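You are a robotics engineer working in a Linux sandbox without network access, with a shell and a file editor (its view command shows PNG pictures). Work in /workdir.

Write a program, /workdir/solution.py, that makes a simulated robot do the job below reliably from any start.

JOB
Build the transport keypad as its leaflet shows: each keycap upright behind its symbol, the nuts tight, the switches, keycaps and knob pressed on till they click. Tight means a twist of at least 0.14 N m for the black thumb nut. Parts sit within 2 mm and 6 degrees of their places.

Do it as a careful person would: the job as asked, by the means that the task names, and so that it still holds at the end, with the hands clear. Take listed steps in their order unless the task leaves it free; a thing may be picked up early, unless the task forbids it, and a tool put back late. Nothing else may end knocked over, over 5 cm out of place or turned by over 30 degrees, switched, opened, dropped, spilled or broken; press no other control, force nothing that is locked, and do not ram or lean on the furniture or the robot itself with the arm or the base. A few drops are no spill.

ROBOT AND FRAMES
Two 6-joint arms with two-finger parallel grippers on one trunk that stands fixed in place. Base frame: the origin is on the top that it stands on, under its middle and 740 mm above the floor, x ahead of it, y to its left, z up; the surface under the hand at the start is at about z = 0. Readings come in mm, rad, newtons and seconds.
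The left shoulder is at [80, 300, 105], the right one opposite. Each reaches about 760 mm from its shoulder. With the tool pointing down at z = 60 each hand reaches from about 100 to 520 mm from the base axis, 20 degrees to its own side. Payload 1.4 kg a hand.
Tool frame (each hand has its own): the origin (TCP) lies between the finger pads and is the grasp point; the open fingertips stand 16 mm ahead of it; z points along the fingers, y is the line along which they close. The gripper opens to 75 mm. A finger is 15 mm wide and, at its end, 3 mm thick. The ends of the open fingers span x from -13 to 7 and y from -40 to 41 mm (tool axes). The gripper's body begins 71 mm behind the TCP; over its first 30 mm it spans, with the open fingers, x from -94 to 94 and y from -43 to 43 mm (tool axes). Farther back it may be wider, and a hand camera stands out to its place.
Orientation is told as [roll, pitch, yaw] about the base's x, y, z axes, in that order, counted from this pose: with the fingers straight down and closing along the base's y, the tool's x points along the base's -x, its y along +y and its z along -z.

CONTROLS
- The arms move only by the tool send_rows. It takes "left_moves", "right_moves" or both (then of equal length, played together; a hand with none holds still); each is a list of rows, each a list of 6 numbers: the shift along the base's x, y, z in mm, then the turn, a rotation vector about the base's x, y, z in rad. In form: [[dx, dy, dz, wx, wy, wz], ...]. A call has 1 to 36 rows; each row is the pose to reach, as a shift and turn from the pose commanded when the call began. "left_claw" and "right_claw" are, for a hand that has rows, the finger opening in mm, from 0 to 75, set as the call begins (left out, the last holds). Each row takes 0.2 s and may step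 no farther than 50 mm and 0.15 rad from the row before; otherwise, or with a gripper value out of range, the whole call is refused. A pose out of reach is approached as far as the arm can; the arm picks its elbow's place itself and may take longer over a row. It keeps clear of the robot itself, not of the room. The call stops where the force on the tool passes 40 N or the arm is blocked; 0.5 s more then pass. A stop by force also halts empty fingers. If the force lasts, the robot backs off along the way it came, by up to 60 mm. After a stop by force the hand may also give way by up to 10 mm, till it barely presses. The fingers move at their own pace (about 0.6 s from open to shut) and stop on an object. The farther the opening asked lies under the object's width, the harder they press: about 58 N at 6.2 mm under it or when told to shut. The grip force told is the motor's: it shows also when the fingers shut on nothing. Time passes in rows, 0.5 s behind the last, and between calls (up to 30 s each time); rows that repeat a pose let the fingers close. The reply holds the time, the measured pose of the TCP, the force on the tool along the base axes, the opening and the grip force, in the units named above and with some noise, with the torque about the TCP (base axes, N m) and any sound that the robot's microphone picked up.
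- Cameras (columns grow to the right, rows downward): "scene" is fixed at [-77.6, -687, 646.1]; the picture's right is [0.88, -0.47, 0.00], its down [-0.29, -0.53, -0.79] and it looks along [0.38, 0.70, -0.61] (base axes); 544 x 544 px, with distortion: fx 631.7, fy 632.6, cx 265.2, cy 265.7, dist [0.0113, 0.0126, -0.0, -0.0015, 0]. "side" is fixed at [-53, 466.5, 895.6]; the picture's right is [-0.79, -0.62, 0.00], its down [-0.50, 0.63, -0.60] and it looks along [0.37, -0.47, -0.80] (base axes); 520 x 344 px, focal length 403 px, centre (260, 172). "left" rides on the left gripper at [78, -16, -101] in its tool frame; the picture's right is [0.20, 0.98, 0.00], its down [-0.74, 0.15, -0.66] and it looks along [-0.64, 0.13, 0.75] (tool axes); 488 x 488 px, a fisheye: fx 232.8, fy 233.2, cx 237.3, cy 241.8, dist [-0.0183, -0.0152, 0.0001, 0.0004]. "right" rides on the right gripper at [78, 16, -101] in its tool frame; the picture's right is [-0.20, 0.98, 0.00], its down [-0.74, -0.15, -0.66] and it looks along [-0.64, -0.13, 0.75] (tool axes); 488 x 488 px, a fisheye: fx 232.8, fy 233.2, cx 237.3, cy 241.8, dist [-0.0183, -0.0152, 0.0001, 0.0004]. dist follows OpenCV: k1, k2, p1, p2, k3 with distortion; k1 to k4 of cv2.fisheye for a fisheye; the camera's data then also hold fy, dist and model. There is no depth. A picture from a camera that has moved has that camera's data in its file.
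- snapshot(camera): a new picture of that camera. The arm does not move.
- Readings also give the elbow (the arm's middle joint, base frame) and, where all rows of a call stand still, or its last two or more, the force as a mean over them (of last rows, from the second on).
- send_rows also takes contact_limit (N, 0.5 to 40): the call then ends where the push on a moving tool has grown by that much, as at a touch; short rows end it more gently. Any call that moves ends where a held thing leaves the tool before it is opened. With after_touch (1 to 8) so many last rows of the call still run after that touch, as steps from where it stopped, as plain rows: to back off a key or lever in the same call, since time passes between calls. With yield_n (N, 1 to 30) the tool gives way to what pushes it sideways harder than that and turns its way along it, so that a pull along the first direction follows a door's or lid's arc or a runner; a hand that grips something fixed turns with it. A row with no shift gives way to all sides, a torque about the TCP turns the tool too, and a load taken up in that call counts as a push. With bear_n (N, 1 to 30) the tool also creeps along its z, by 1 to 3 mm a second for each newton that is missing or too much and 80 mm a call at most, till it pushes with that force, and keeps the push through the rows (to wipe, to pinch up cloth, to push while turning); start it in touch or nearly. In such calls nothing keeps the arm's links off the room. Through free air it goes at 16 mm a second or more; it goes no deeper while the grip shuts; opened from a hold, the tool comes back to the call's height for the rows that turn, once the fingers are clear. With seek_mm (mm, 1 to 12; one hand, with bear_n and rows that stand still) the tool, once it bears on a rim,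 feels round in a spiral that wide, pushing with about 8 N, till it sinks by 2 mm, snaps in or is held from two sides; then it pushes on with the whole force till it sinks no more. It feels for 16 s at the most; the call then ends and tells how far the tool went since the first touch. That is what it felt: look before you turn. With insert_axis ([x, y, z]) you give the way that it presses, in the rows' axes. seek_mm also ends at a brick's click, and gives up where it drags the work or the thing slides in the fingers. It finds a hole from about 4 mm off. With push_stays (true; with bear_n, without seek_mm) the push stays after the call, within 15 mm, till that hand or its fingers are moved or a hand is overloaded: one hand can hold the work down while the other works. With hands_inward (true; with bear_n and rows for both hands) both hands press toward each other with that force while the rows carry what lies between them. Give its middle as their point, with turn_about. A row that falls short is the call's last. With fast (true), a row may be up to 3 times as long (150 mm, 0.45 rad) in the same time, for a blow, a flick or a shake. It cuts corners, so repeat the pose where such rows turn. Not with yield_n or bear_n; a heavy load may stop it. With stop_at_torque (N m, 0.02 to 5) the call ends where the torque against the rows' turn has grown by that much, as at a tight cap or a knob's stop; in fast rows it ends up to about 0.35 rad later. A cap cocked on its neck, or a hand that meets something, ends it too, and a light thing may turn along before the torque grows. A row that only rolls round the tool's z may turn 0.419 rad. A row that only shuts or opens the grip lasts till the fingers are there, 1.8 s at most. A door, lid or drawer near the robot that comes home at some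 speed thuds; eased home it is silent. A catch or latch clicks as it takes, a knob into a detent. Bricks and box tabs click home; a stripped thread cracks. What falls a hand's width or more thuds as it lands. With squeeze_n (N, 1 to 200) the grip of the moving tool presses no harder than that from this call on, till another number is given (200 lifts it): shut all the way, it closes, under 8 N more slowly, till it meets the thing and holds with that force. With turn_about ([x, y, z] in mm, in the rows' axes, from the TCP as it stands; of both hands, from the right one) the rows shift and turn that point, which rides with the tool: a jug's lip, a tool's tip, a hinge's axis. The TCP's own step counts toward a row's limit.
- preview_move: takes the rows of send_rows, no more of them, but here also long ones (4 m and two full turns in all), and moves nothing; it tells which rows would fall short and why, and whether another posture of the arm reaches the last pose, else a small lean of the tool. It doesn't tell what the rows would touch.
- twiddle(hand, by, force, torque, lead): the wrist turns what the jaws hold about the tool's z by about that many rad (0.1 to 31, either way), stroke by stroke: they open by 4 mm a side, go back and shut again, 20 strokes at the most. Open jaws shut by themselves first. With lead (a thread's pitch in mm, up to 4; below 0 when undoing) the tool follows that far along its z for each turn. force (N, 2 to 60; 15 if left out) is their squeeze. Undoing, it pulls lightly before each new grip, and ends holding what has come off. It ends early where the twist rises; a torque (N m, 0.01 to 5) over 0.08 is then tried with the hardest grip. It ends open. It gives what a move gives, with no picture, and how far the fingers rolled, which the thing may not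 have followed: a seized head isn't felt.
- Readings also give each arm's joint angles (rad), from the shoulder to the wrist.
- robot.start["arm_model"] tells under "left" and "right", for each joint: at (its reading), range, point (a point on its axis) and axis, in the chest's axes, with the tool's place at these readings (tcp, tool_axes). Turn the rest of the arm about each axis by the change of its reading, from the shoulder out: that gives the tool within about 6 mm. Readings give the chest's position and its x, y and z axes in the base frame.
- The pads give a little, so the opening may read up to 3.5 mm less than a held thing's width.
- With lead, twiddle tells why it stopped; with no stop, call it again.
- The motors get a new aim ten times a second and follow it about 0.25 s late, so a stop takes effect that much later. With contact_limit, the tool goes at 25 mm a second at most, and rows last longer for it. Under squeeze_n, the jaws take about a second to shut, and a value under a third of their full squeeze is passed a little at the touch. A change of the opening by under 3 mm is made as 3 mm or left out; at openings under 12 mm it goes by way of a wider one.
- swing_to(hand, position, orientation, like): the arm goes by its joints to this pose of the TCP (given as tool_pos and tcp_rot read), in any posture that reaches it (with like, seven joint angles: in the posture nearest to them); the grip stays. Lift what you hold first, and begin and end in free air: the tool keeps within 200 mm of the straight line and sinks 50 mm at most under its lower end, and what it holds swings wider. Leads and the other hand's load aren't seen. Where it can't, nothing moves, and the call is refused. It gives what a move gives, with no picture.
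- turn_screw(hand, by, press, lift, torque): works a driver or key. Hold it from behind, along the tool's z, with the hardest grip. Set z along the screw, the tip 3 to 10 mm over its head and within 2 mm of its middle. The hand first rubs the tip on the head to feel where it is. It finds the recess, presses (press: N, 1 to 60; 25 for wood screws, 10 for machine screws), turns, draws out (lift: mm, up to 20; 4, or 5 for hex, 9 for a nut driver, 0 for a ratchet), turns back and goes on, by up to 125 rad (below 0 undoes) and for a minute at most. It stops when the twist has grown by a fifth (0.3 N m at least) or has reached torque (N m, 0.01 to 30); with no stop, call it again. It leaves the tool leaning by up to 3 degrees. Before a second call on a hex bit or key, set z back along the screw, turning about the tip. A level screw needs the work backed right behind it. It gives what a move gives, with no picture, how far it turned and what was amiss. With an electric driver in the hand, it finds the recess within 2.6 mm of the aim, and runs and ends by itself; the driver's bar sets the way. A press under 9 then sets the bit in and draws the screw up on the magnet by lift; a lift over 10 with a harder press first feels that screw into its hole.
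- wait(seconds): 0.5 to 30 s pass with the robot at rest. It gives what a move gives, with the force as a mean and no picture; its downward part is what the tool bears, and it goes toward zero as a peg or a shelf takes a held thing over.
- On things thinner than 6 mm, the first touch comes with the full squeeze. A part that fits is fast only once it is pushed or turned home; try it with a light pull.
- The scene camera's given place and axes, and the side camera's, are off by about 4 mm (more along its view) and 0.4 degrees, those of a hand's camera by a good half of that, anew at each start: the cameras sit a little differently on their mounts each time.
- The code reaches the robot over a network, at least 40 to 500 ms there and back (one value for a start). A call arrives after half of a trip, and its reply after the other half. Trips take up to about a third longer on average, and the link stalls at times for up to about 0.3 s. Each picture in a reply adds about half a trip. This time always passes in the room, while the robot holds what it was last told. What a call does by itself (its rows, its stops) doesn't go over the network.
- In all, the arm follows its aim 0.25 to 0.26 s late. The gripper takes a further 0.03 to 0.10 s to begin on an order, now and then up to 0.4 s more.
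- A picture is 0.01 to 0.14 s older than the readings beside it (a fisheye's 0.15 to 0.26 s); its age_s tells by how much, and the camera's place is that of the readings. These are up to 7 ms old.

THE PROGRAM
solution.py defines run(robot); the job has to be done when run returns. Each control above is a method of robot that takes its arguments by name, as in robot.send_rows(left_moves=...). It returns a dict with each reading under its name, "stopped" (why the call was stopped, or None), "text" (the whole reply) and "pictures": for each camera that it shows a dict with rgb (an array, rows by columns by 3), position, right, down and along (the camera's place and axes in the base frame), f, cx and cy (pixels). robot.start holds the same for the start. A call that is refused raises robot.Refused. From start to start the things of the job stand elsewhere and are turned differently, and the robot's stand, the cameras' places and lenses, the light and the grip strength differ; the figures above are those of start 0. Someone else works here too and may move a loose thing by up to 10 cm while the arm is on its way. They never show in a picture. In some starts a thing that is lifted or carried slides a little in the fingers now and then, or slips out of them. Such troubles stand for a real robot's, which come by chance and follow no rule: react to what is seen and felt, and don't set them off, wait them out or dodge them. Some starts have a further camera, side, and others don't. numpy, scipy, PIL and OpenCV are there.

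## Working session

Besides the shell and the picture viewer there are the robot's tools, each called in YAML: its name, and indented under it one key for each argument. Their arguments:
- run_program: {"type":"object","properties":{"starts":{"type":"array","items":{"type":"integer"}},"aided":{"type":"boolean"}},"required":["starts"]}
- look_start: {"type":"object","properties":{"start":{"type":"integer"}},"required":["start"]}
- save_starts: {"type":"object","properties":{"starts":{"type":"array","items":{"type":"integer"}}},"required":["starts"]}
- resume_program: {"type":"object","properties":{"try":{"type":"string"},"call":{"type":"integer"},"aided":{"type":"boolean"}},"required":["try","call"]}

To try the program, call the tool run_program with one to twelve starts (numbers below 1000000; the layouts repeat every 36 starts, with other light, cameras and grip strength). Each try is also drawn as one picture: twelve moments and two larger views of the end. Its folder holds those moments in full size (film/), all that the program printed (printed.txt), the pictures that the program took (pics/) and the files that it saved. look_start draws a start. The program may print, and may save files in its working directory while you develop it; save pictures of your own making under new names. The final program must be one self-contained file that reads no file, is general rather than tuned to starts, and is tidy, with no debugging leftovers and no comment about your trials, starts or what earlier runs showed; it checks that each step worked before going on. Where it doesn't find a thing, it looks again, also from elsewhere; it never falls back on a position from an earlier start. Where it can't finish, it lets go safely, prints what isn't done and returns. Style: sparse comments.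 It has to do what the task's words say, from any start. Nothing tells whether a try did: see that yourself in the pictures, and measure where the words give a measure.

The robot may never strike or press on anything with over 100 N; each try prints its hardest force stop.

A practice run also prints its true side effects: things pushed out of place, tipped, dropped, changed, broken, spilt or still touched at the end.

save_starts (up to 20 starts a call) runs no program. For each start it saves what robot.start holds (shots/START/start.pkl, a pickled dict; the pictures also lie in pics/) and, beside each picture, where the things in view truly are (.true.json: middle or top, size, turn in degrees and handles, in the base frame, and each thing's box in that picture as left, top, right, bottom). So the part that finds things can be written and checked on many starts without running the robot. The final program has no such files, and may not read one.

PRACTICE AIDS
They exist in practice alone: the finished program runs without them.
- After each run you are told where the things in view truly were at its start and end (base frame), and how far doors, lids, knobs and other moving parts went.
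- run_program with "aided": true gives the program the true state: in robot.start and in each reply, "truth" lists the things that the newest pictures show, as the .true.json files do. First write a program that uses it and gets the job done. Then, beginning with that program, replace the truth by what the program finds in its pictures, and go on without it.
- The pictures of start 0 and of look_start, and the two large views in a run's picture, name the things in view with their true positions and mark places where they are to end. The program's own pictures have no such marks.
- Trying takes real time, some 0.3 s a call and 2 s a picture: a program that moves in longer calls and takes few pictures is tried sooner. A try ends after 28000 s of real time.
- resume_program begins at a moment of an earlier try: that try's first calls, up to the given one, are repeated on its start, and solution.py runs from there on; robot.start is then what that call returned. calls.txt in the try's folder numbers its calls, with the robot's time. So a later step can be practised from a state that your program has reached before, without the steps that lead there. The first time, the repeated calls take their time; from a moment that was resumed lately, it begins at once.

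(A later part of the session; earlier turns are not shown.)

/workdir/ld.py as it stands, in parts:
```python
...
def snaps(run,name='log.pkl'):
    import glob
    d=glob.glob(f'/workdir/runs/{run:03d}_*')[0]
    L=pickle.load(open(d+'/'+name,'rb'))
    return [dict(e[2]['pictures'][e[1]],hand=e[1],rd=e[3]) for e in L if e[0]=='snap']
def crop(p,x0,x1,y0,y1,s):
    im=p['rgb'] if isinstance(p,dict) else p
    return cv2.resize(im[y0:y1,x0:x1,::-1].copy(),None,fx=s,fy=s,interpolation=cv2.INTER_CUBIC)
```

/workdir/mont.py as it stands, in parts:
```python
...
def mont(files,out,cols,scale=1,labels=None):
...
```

```bash
cd /workdir && cat kin.py dev.py ld.py viz.py ba.py mont.py
```

```text
import numpy as np
from scipy.spatial.transform import Rotation as Rot
R0=np.diag([-1.,1,-1])
def rx(a): c,s=np.cos(a),np.sin(a); return np.array([[1,0,0],[0,c,-s],[0,s,c]])
def ry(a): c,s=np.cos(a),np.sin(a); return np.array([[c,0,s],[0,1,0],[-s,0,c]])
def rz(a): c,s=np.cos(a),np.sin(a); return np.array([[c,-s,0],[s,c,0],[0,0,1]])
def rot(rpy): return Rot.from_euler('xyz',rpy).as_matrix()@R0
def rpy(R): return Rot.from_matrix(R@R0).as_euler('xyz')
def se3(R,p):
    T=np.eye(4);T[:3,:3]=R;T[:3,3]=p;return T
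SH={'left':np.array([60,300,105.]),'right':np.array([60,-300,105.])}
L1,L2,A2=264.,np.hypot(245,60),np.arctan2(60,245)
def q_of(h,j):
    s=1 if h=='right' else -1
    return np.array([s*j[0],j[1],j[3],j[4],-s*(j[5]-np.pi/2),-s*j[6]])
def fk(h,q,frames=False):
    T=se3(rz(q[0]),SH[h]);F=[T]
    for R,p in ((ry(q[1]),(20,0,0)),(ry(q[2]-np.pi/2),(0,0,264)),(ry(q[3]-np.pi/2),(245,0,60)),(rx(q[4]),(0,0,-74)),(rz(q[5]),(0,0,0)),(R0,(-44,0,-166.25))):
        T=T@se3(R,p);F.append(T)
    return F if frames else T
def ik(h,T):
    R=T[:3,:3];C=T[:3,3]+R@[-44,0,-166.25]-SH[h]
    a=np.arctan2(C[1],C[0])
    b,c,d=Rot.from_matrix(rz(-a)@R@R0).as_euler('YXZ')
    W=rz(-a)@C+ry(b)@[0,0,74]-[20,0,0]
    D=np.hypot(W[0],W[2])
    k=(L1**2+L2**2-D*D)/(2*L1*L2)
    if abs(k)>1: return None
    e=np.arccos(k)
    q2=np.arctan2(W[0],W[2])-np.arccos(np.clip((L1**2+D*D-L2**2)/(2*L1*D),-1,1))
    q3=np.pi-e+A2
    return np.array([a,q2,q3,b+np.pi-q2-q3,c,d])
LO=np.array([-2.5,-1.53,0.3,-1.53,-1.53,-2.05]);HI=np.array([2.5,2.05,3.05,1.53,1.53,2.05])
def ok(h,T):
    q=ik(h,T)
    return q is not None and (q>LO).all() and (q<HI).all()
if __name__=='__main__':
    import pickle
    np.set_printoptions(precision=3,suppress=True)
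    d=pickle.load(open('shots/0/start.pkl','rb'))
    for h in SH:
        q=q_of(h,d['arm_model'][h]['at']);T=fk(h,q)
        print(q,T[:3,3],rpy(T[:3,:3]),d[h+'_tool_pos'],d[h+'_tcp_rot'],ik(h,T))
    q=q_of('right',[0.442, 0.452, 0.0, 1.684, 0.819, 1.74, 0.454]);T=fk('right',q);print(T[:3,3],rpy(T[:3,:3]),q,ik('right',T))
    for z in (20,40,80,120,150,170):
      for yaw in (0,1.57):
        rr=[r for r in range(0,600,5) if ok('right',se3(rot([0,0,yaw]),[60+r,-300,z]))]
        print(z,yaw,rr[0] if rr else None,rr[-1] if rr else None)
import sys; sys.path.insert(0,'/workdir')
from kin import *
import pickle
np.set_printoptions(precision=2,suppress=True,linewidth=200)
class Rig:
    def __init__(s,robot):
        s.r=robot;s.last=robot.start;s.log=[('start',robot.start)]
        s.cmd={h:s.meas(h) for h in SH}
    def meas(s,h): return se3(rot(s.last[h+'_tcp_rot']),s.last[h+'_tool_pos'])
    def path(s,h,Ts,claw=None,quiet=False,**kw):
        C=s.cmd[h]
        rows=[list(map(float,np.r_[T[:3,3]-C[:3,3],Rot.from_matrix(T[:3,:3]@C[:3,:3].T).as_rotvec()])) for T in Ts]
        if claw is not None: kw[h+'_claw']=claw
        r=s.r.send_rows(**{h+'_moves':rows},**kw);s.last=r
        s.cmd[h]=s.meas(h) if r['stopped'] else Ts[-1]
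        s.log.append(('move',h,Ts[-1],r))
        M=s.meas(h)
        extra=[l for l in r['text'].split('\n') if not l.startswith(('left_','right_','time','chest','right joints','left joints'))]
        if not quiet: print(h,'t%.1f'%r['time'],Ts[-1][:3,3],'err',M[:3,3]-Ts[-1][:3,3],np.degrees(Rot.from_matrix(M[:3,:3]@Ts[-1][:3,:3].T).as_rotvec()),'F',r[h+'_force'],'w',r[h+'_width'],extra)
        return r
    def line(s,A,B,step=25,astep=0.12):
        d=B[:3,3]-A[:3,3];w=Rot.from_matrix(B[:3,:3]@A[:3,:3].T).as_rotvec()
        n=int(max(np.linalg.norm(d)/step,np.linalg.norm(w)/astep))+1
        return [se3(Rot.from_rotvec(w*t).as_matrix()@A[:3,:3],A[:3,3]+d*t) for t in np.arange(1,n+1)/n]
    def go(s,h,p,r=None,hold=1,step=25,**kw):
        T=p if r is None else se3(rot(r),p)
        Ts=s.line(s.cmd[h],T,step)
        if not all(ok(h,t) for t in Ts): print('unreachable',p,r);return None
        return s.path(h,Ts+[T]*hold,**kw)
    def snap(s,c):
        r=s.r.snapshot(camera=c);s.log.append(('snap',c,r,s.last));return r['pictures'][c]
    def save(s,n='log.pkl'): pickle.dump(s.log,open(n,'wb'))
import pickle,cv2,numpy as np
from mont import mont
np.set_printoptions(precision=2,suppress=True,linewidth=200)
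def snaps(run,name='log.pkl'):
    import glob
    d=glob.glob(f'/workdir/runs/{run:03d}_*')[0]
    L=pickle.load(open(d+'/'+name,'rb'))
    return [dict(e[2]['pictures'][e[1]],hand=e[1],rd=e[3]) for e in L if e[0]=='snap']
def crop(p,x0,x1,y0,y1,s):
    im=p['rgb'] if isinstance(p,dict) else p
    return cv2.resize(im[y0:y1,x0:x1,::-1].copy(),None,fx=s,fy=s,interpolation=cv2.INTER_CUBIC)
from ld import *
import lib
from lib import *
def draw(pic,items,s=3,box=None,others=()):
    im=cv2.resize(np.clip(pic.rgb[...,::-1],0,255).astype(np.uint8),None,fx=s,fy=s,interpolation=cv2.INTER_CUBIC)
    U=[]
    for n,(shape,T) in enumerate(items):
        try: P=contour(pic,shape,T,list(others)+[x for m,x in enumerate(items) if m!=n],step=1.5)[0]
        except Exception as e: continue
        uv=(pic.pixel(apply(T,P))+0.5)*s-0.5;U.append(uv)
        for u in uv: cv2.circle(im,(int(u[0]*8),int(u[1]*8)),5,[(0,255,255),(255,0,255),(255,255,0),(0,0,255)][n%4],-1,cv2.LINE_AA,3)
    if box is None and U and len(np.vstack(U)):
        U=np.vstack(U);a=np.maximum(U.min(0)-8*s,0).astype(int);b=(U.max(0)+8*s).astype(int)
        return im[a[1]:b[1],a[0]:b[0]]
    if box is None: return im
    return im[int(box[2]*s):int(box[3]*s),int(box[0]*s):int(box[1]*s)]
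D6=np.array([1,1,1,1/DEG,1/DEG,1/DEG])
from viz import *
def pts(shape,ids):
    out=np.zeros((len(ids),3))
    for n in np.unique(ids[:,0]).astype(int):
        m=ids[:,0]==n;k=ids[m,1].astype(int);s=shape[n]
        out[m]=s.A[k]+(s.B[k]-s.A[k])*ids[m,2:3]
    return out
def bundle(make,par,free,views,iters=5,reach=(2,2),sig=3.,verbose=True):
    """views: dicts pic,T,T0,slack,others,ground,arg"""
    p0=dict(par)
    for it in range(iters):
        H=np.eye(len(free))/sig**2;g=np.array([(p0[k]-par[k])/sig**2 for k in free]);cache={};rs=[]
        for v in views:
            a=v.get('arg')
            if a not in cache: cache[a]=[make(par,a)]+[make({**par,k:par[k]+0.02},a) for k in free]
            sh=cache[a]
            f=Fit(v['pic'],sh[0],v['T'],v['slack'],v.get('others',()),v.get('ground',ANY),reach);v['T']=f.T;v['fit']=f
            if f.count<5: continue
            P,n,goal,trust,miss,ids=f.detail;pic=v['pic']
            F=lambda T,P:(pic.pixel(apply(T,P))*n).sum(1)
            b=F(f.T,P);r=goal-b
            Jp=np.stack([(F(f.T@twist(e*1e-4),P)-b)/1e-4 for e in np.eye(6)],1)
            Jg=np.stack([(F(f.T,pts(s,ids))-b)/0.02 for s in sh[1:]],1)
            k=trust/(1+(r/0.7)**2)**2/0.6**2
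            A=Jp.T@(Jp*k[:,None])+np.diag(1/np.array(v['slack'])**2);B=Jp.T@(Jg*k[:,None])
            H+=Jg.T@(Jg*k[:,None])-B.T@np.linalg.solve(A,B);g+=Jg.T@(k*r)-B.T@np.linalg.solve(A,Jp.T@(k*r))
            rs.append(f.score)
        d=np.linalg.solve(H,g)
        for k,x in zip(free,d): par[k]+=x
        if verbose: print(it,'score %.3f'%np.mean(rs),'step %.2f'%abs(d).max())
    sd=np.sqrt(np.diag(np.linalg.inv(H)))
    print(', '.join('%s=%.2f(%.2f)'%(k,par[k],s) for k,s in zip(free,sd)))
    return par
import cv2,numpy as np,sys,os
def mont(files,out,cols,scale=1,labels=None):
    ims=[]
    for i,f in enumerate(files):
        im=cv2.imread(f) if isinstance(f,str) else f
        if im is None: continue
        if scale!=1: im=cv2.resize(im,None,fx=scale,fy=scale,interpolation=cv2.INTER_CUBIC if scale>1 else cv2.INTER_AREA)
        im=im.copy()
        cv2.putText(im,str(labels[i]) if labels else (f[-28:] if isinstance(f,str) else str(i)),(3,14),0,0.45,(0,255,255),1)
        ims.append(im)
    H=max(i.shape[0] for i in ims);W=max(i.shape[1] for i in ims)
    rows=(len(ims)+cols-1)//cols
    M=np.zeros((rows*H,cols*W,3),np.uint8)
    for k,im in enumerate(ims):
        M[k//cols*H:k//cols*H+im.shape[0],k%cols*W:k%cols*W+im.shape[1]]=im
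    cv2.imwrite(out,M)
if __name__=='__main__':
    mont(sys.argv[4:],sys.argv[1],int(sys.argv[2]),float(sys.argv[3]))
```

```bash
cd /workdir && cat t3.py t4.py t5.py t6.py; cat solution.py; ls shots/0 shots/0/pics; python -c "
import json
d=json.load(open('shots/0/pics/'+[f for f in __import__('os').listdir('shots/0/pics') if 'scene' in f and 'true' in f][0]))
print(json.dumps(d)[:5000])"
```

```text
from ba import *
import kin
LC=[(125,120,115),(50,85,150),(45,125,55),(195,180,160),(160,35,30),(180,130,25),(100,45,115)]
def make(p,a=None):
    BL=(40,62,95);h=p['h'];r=p['r']
    s=[Solid(BL,(rect(262-2*r,p['W']-2*r,cut=r),0),(rect(262,p['W'],cut=r),r),(rect(262,p['W'],cut=r),h-r),(rect(262-2*r,p['W']-2*r,cut=r),h))]
    for k in('r1','r2','r3'): s.append(prism(BLACK,rect(p['rw'],p['rl'],p[k],p['ry']),h,p['rh']))
    for k in('s1','s2'):
        s.append(prism((150,100,25),disc(p['bd'],p[k],p['sy']),h,p['bh'],side=(25,22,12),crease=True))
        s.append(Solid(ANY,(disc(p['sd'],p[k],p['sy'],8),p['bh']),(disc(p['sd'],p[k],p['sy'],8),37),(disc(2,p[k],p['sy'],8),40),weight=0.3))
    for i,c in enumerate(LC): s.append(decal(c,rect(p['lw'],p['ld'],p['l0']+i*p['lp'],p['ly']),h))
    return s
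par=dict(h=10,r=1.6,W=74.4,rw=8,rl=36,r1=-60.4,r2=0,r3=60.4,ry=0,rh=17,s1=-115.8,s2=115.8,sy=0,bd=18,bh=17.5,sd=4,lw=16.2,ld=8.7,l0=-87.6,lp=23.15,ly=-30.4)
if __name__=='__main__':
    S=snaps(5);views=[]
    B=se3(rz(np.radians(154)),[314,-1,0]);sl=np.array([15,15,10,.06,.06,.06])
    TC=None
    for i in range(21):
        p=Picture(S[i]);d=S[i]['rd'];T=se3(kin.rot(d['right_tcp_rot']),d['right_tool_pos'])
        G=inv(p.T)@T@at(0.4,-2.4,-0.3)
        oth=[(fingers(75,1.5),G)]
        best=None
        for dx in(-8,0,8):
          for dy in (-8,0,8):
            f=Fit(p,make(par),inv(p.T)@B@at(dx,dy),sl,oth,TABLE,(12,8,4,2))
            if best is None or f.count>best.count: best=f
        views.append(dict(pic=p,T=best.T,slack=sl,others=oth,ground=TABLE,rd=d,G=G))
    bundle(make,par,[k for k in par],views,iters=10)
    for v in views:
        Tw=B@inv(v['T'])@v['G'];Tr=se3(kin.rot(v['rd']['right_tcp_rot']),v['rd']['right_tool_pos'])
        print('%.2f'%v['fit'].score,kin.q_of('right',v['rd']['right_joint angles']),Tw[:3,3]-Tr[:3,3],rotvec(Tw[:3,:3]@Tr[:3,:3].T)/DEG)
    pickle.dump((par,[(v['T'],v['G'],v['rd'],v['fit'].info) for v in views]),open('t3.pkl','wb'))
    mont([draw(v['pic'],[(make(par),v['T'])],3,others=v['others']) for v in [views[3],views[9],views[5],views[16]]],'v/a.png',2)
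from viz import *
import kin
from scipy.optimize import least_squares
par,V=pickle.load(open('t3.pkl','rb'))
h='right'
Q=[kin.ik(h,se3(kin.rot(v[2][h+'_tcp_rot']),v[2][h+'_tool_pos'])) for v in V]
G=V[0][1]
def res(x,mode,raw=False):
    B=at(x[0],x[1],0,x[2]);out=[];prev=None
    for (T,_,rd,info),q in zip(V,Q):
        dq=x[4:10].copy()
        F=kin.fk(h,q,True)
        if mode>=1:
            hand=(F[6][:3,3]+F[5][:3,3])/2
            for j,k in((1,16),(2,17),(3,18)):
                dq[j]+=x[k]*np.cross(hand-F[j][:3,3],[0,0,-1])@F[j][:3,1]/300
        if mode>=2 and prev is not None: dq+=x[22:28]*np.tanh((q-prev)/0.02)
        prev=q
        S=at(*kin.SH[h])
        W=S@twist(np.r_[0,0,x[19:22],0])@inv(S)@kin.fk(h,q+dq)@twist(x[10:16])
        Tm=T.copy();Tm[:3,3]*=x[3]
        e=untwist(inv(W)@B@inv(Tm)@G)
        out.append(e*D6 if raw else e/[.3,.3,.3,.002,.002,.002])
    if raw: return np.array(out)
    return np.r_[np.ravel(out),x[4:10]/0.03,x[10:13]/1.,x[13:16]/0.005,x[16:19]/0.02,x[19]/3,x[20:]/0.02]
for mode in(0,1,2):
    x0=np.zeros(28);x0[:4]=314,-1,np.radians(154),1
    r=least_squares(res,x0,args=(mode,),x_scale='jac');x=r.x
    print('base',x[:2],x[2]/DEG,'scale %.4f'%x[3],'dq',x[4:10]/DEG,'mount',x[10:16]*D6,'sag',x[16:19]/DEG,'foot',x[19],x[20:22]/DEG,'lash',x[22:]/DEG)
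    E=res(x,mode,True);print(E.std(0))
print(np.c_[E,np.array(Q)])
from viz import *
from cam0 import grid
import kin
S=snaps(6)
def flat(p,T,xs,ys,z):
    X,Y=np.meshgrid(xs,ys);return np.clip(p.sample(p.pixel(apply(T,np.stack([X,Y,0*X+z],-1)))),0,255).astype(np.uint8)[...,::-1]
def setup(i,h='left'):
    p=Picture(S[i]);d=S[i]['rd'];T=se3(kin.rot(d[h+'_tcp_rot']),d[h+'_tool_pos']);G=inv(p.T)@T
    G=Fit(p,fingers(d[h+'_width']),G,[2,2,2,.003,.003,.003],ground=(150,130,100),reach=(8,4,2)).T
    return p,G,[(fingers(d[h+'_width'],1.5),G)]
def search(p,shape,T0,oth,ground,sl=[15,15,10,.06,.06,.06]):
    best=None
    for dx in(-10,0,10):
        for dy in (-10,0,10):
            f=Fit(p,shape,inv(p.T)@at(dx,dy)@T0,sl,oth,ground,(12,8,4,2))
            if best is None or f.count>best.count: best=f
    return best
if __name__=='__main__':
    out=[]
    for i,sh,T0 in((5,[prism((40,95,50),rect(256,50),-1.6,0)],at(413,473,21,-54*DEG)),(0,[prism((200,200,205),rect(256,50),-1.5,0)],at(374,368,20,-89*DEG))):
        p,G,oth=setup(i);f=search(p,sh,T0,oth,(160,130,100));print(f.score)
        out.append(grid(flat(p,f.T,np.arange(-135,135,1/6),np.arange(32,-32,-1/6),0),-135,32,6))
    out.append(np.hstack([crop(S[18],185,240,65,120,7),crop(S[18],230,285,155,210,7),crop(S[17],200,255,90,145,7),crop(S[12],260,315,180,235,7)]))
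    mont(out,'v/a.png',1)
from ba import *
from t5 import S,setup,search
def plate(p,a=None):
    s=[prism((200,200,205),rect(p['L'],p['W']),-1.5,0)]
    D=(70,55,35)
    for i in range(7): s.append(decal(D,rect(p['kw'],p['kd'],p['k0']+i*p['kp']),0))
    s+=[decal(D,disc(p['hd'],p['h1']),0),decal(D,disc(p['hd'],115),0),decal(D,disc(p['ed'],p['ex']),0)]
    return s
def board(p,a=None):
    s=[prism((40,90,50),rect(p['L'],p['W']),-1.6,0)]
    for k in('s1','s2','s3','s4'):
        for sg in(1,-1): s.append(prism((120,85,25),disc(p['sd'],p[k],sg*p['sy'],8),0,p['sh'],side=(22,24,10),crease=True))
    s+=[decal(ANY,disc(p['hd'],p['h1']),0),decal(ANY,disc(p['hd'],115),0)]
    s.append(prism((120,115,110),rect(p['ew'],p['ew'],p['ex']),0,p['eh'],side=(20,30,20),crease=True))
    s.append(prism(ANY,disc(p['td'],p['ex'],0,8),p['eh'],p['th'],weight=0.3))
    for i in range(7): s.append(decal((25,35,28),disc(p['kw'],p['k0']+i*p['kp'],0,8),0))
    return s
pp=dict(L=256,W=50,kw=14,kd=14,k0=-87,kp=23,hd=5.5,h1=-115,ed=8,ex=83)
pb=dict(L=256,W=50,s1=-115,s2=-52.5,s3=16.5,s4=115,sy=14,sd=6.5,sh=3.5,hd=6,h1=-115,ew=12,ex=83,eh=3,td=6,th=17,kw=3.5,k0=-87,kp=23)
if __name__=='__main__':
  vp=[];vb=[];sl=np.array([15,15,10,.06,.06,.06])
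  for i in range(14):
    p,G,oth=setup(i)
    fb=search(p,board(pb),at(413,473,21,-54*DEG),oth,(160,130,100))
    fp=search(p,plate(pp),at(374,368,20,-89*DEG),oth+[(board(pb),fb.T)],(160,120,70))
    print(i,'%.2f %.2f'%(fb.score,fp.score),end=' | ')
    if fp.score>0.5: vp.append(dict(pic=p,T=fp.T,slack=sl,others=oth+[(board(pb),fb.T)],ground=(160,120,70)))
    if fb.score>0.5: vb.append(dict(pic=p,T=fb.T,slack=sl,others=oth,ground=(160,130,100)))
  print()
  bundle(plate,pp,[k for k in pp if k!='h1'],vp,iters=4,verbose=False)
  bundle(board,pb,[k for k in pb if k!='h1'],vb,iters=6,verbose=False)
  mont([draw(v['pic'],[(board(pb),v['T'])],3,others=v['others']) for v in [vb[5],vb[4]]]+[draw(v['pic'],[(plate(pp),v['T'])],3,others=v['others']) for v in [vp[0],vp[3]]],'v/a.png',2)
import sys; sys.path.insert(0,'/workdir')
from dev import *
import io,contextlib
def run(robot):
  with contextlib.redirect_stdout(open('out.txt','w')):
    g=Rig(robot)
    h='left'
    def V(p,r,**k):
        if g.go(h,p,r,hold=2,**k): g.snap(h)
    for p,r in [([420,400,80],[0,0,0]),([420,330,70],[0,0,0]),([400,280,60],[0,0,0]),([370,370,60],[0,0,0]),([400,440,75],[0,0,0.3]),([430,480,75],[0,0,0.6]),([400,470,70],[0,0,1.5]),([375,400,65],[0,0,1.5]),([370,330,55],[0,0,1.5]),([440,420,70],[0,0,1.8]),([400,520,70],[0,0,2.1]),([400,480,70],[0,0,-0.9]),([420,400,70],[0,0,-1.2]),([370,300,60],[0,0,-1.5]),([330,380,70],[0,-0.4,0]),
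       ([310,380,45],[0,0,0]),([340,330,50],[0,0,0]),([280,330,45],[0,0,0]),([290,330,45],[0,-0.5,0]),([290,340,45],[0,0,1.]),([280,360,130],[0,0,0])]:
        V(p,r)
    for w in (50,30,15,0,75):
        V([200,330,60],[0,0,0],claw=w);g.go(h,[200,330,60],[0,0,0],hold=3);g.snap(h)
    V([280,200,130],[0,0,0])
    for p,r in [([330,80,120],[0,0,-0.6]),([300,80,65],[0,0,-0.6]),([370,40,65],[0,0,-0.6]),([370,40,65],[0,0,-2.1]),([300,60,80],[0,0,-2.1]),([340,60,100],[0,0,0.9]),([340,100,100],[0,-0.4,-1.2]),([340,100,100],[0.3,0,-1.2]),([260,100,140],[0,0,-0.6])]:
        V(p,r)
    g.save()
shots/0:
pics
start.pkl

shots/0/pics:
000_left.json
000_left.png
000_left.true.json
000_right.json
000_right.png
000_right.true.json
000_scene.json
000_scene.png
000_scene.true.json
000_side.json
000_side.png
000_side.true.json
{"time_s": 0.0, "things": [{"name": "keypad base", "centre": [314.0, -1.0, 20.0], "size": [262.0, 75.0, 40.0], "yaw": 154.0, "tilt": 0, "foot_top_z": [0.0, 40.0], "box": [188, 265, 357, 300]}, {"name": "circuit board", "centre": [488.0, 269.0, 21.0], "size": [256.0, 50.0, 19.0], "yaw": 162.0, "tilt": 5, "foot_top_z": [0.0, 43.0], "box": [216, 170, 334, 185]}, {"name": "switch plate", "centre": [379.0, 267.0, 19.0], "size": [256.0, 50.0, 2.0], "yaw": -90.0, "tilt": 0, "foot_top_z": [18.0, 20.0], "box": [194, 158, 268, 225]}, {"name": "black thumb nut", "centre": [437.0, -205.0, 15.0], "size": [22.0, 22.0, 13.0], "yaw": 101.0, "tilt": 0, "foot_top_z": [8.0, 21.0], "box": [407, 322, 424, 336]}, {"name": "black thumb nut", "centre": [436.0, -249.0, 15.0], "size": [22.0, 22.0, 13.0], "yaw": 99.0, "tilt": 0, "foot_top_z": [8.0, 21.0], "box": [426, 341, 443, 356]}, {"name": "key switch", "centre": [291.0, 351.0, 16.0], "size": [16.0, 16.0, 15.0], "yaw": -90.0, "tilt": 0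, "foot_top_z": [8.0, 23.0], "box": [169, 178, 179, 187]}, {"name": "key switch", "centre": [291.0, 295.0, 16.0], "size": [16.0, 16.0, 15.0], "yaw": -90.0, "tilt": 0, "foot_top_z": [8.0, 23.0], "box": [180, 191, 191, 200]}, {"name": "key switch", "centre": [291.0, 239.0, 16.0], "size": [16.0, 16.0, 15.0], "yaw": -90.0, "tilt": 0, "foot_top_z": [8.0, 23.0], "box": [192, 205, 202, 214]}, {"name": "key switch", "centre": [291.0, 183.0, 16.0], "size": [16.0, 16.0, 15.0], "yaw": -90.0, "tilt": 0, "foot_top_z": [8.0, 23.0], "box": [204, 219, 216, 230]}, {"name": "key switch", "centre": [231.0, 323.0, 16.0], "size": [16.0, 16.0, 15.0], "yaw": -90.0, "tilt": 0, "foot_top_z": [8.0, 23.0], "box": [144, 192, 155, 202]}, {"name": "key switch", "centre": [242.0, 282.0, 16.0], "size": [16.0, 16.0, 15.0], "yaw": 165.0, "tilt": 0, "foot_top_z": [8.0, 23.0], "box": [159, 201, 169, 210]}, {"name": "key switch", "centre": [231.0, 211.0, 16.0], "size": [16.0, 16.0, 15.0], "yaw": -90.0, "tilt": 0, "foot_top_z": [8.0, 23.0], "box": [167, 221, 178, 231]}, {"name": "grey keycap", "centre": [252.0, -225.0, 13.0], "size": [18.0, 18.0, 10.0], "yaw": -94.0, "tilt": 0, "foot_top_z": [8.0, 19.0], "box": [304, 377, 322, 395]}, {"name": "blue keycap", "centre": [320.0, -257.0, 13.0], "size": [18.0, 18.0, 10.0], "yaw": -94.0, "tilt": 0, "foot_top_z": [8.0, 19.0], "box": [361, 376, 380, 393]}, {"name": "green keycap", "centre": [252.0, -343.0, 13.0], "size": [18.0, 18.0, 10.0], "yaw": -21.0, "tilt": 0, "foot_top_z": [8.0, 19.0], "box": [357, 444, 376, 463]}, {"name": "white keycap", "centre": [312.0, -369.0, 13.0], "size": [18.0, 18.0, 10.0], "yaw": -94.0, "tilt": 0, "foot_top_z": [8.0, 19.0], "box": [411, 439, 431, 460]}]}
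```

View /workdir/start0/pics/000_side.png

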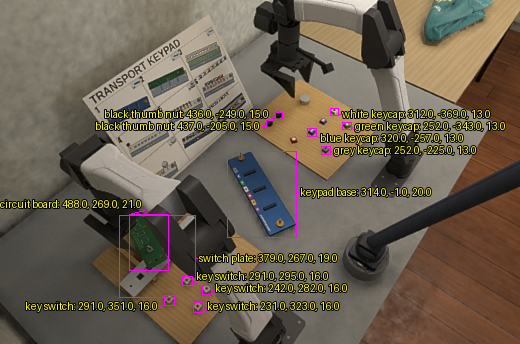

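View /workdir/start0/pics/000_scene.png

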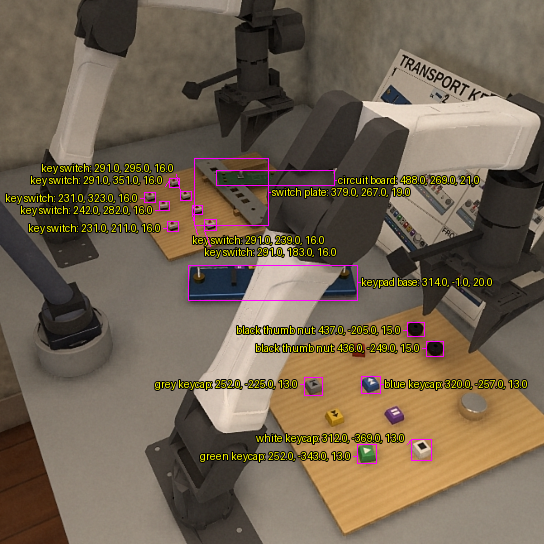

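```bash
cd /workdir && python -c "
from ld import *
S=snaps(5);S6=snaps(6)
mont([crop(s,0,488,0,488,1) for s in S[21:29]]+[crop(s,0,488,0,488,1) for s in (S6[0],S6[14],S6[15],S6[20])],'v/a.png',4,labels=list(range(21,29))+[0,14,15,20])
"
```

```text
(no output)
```

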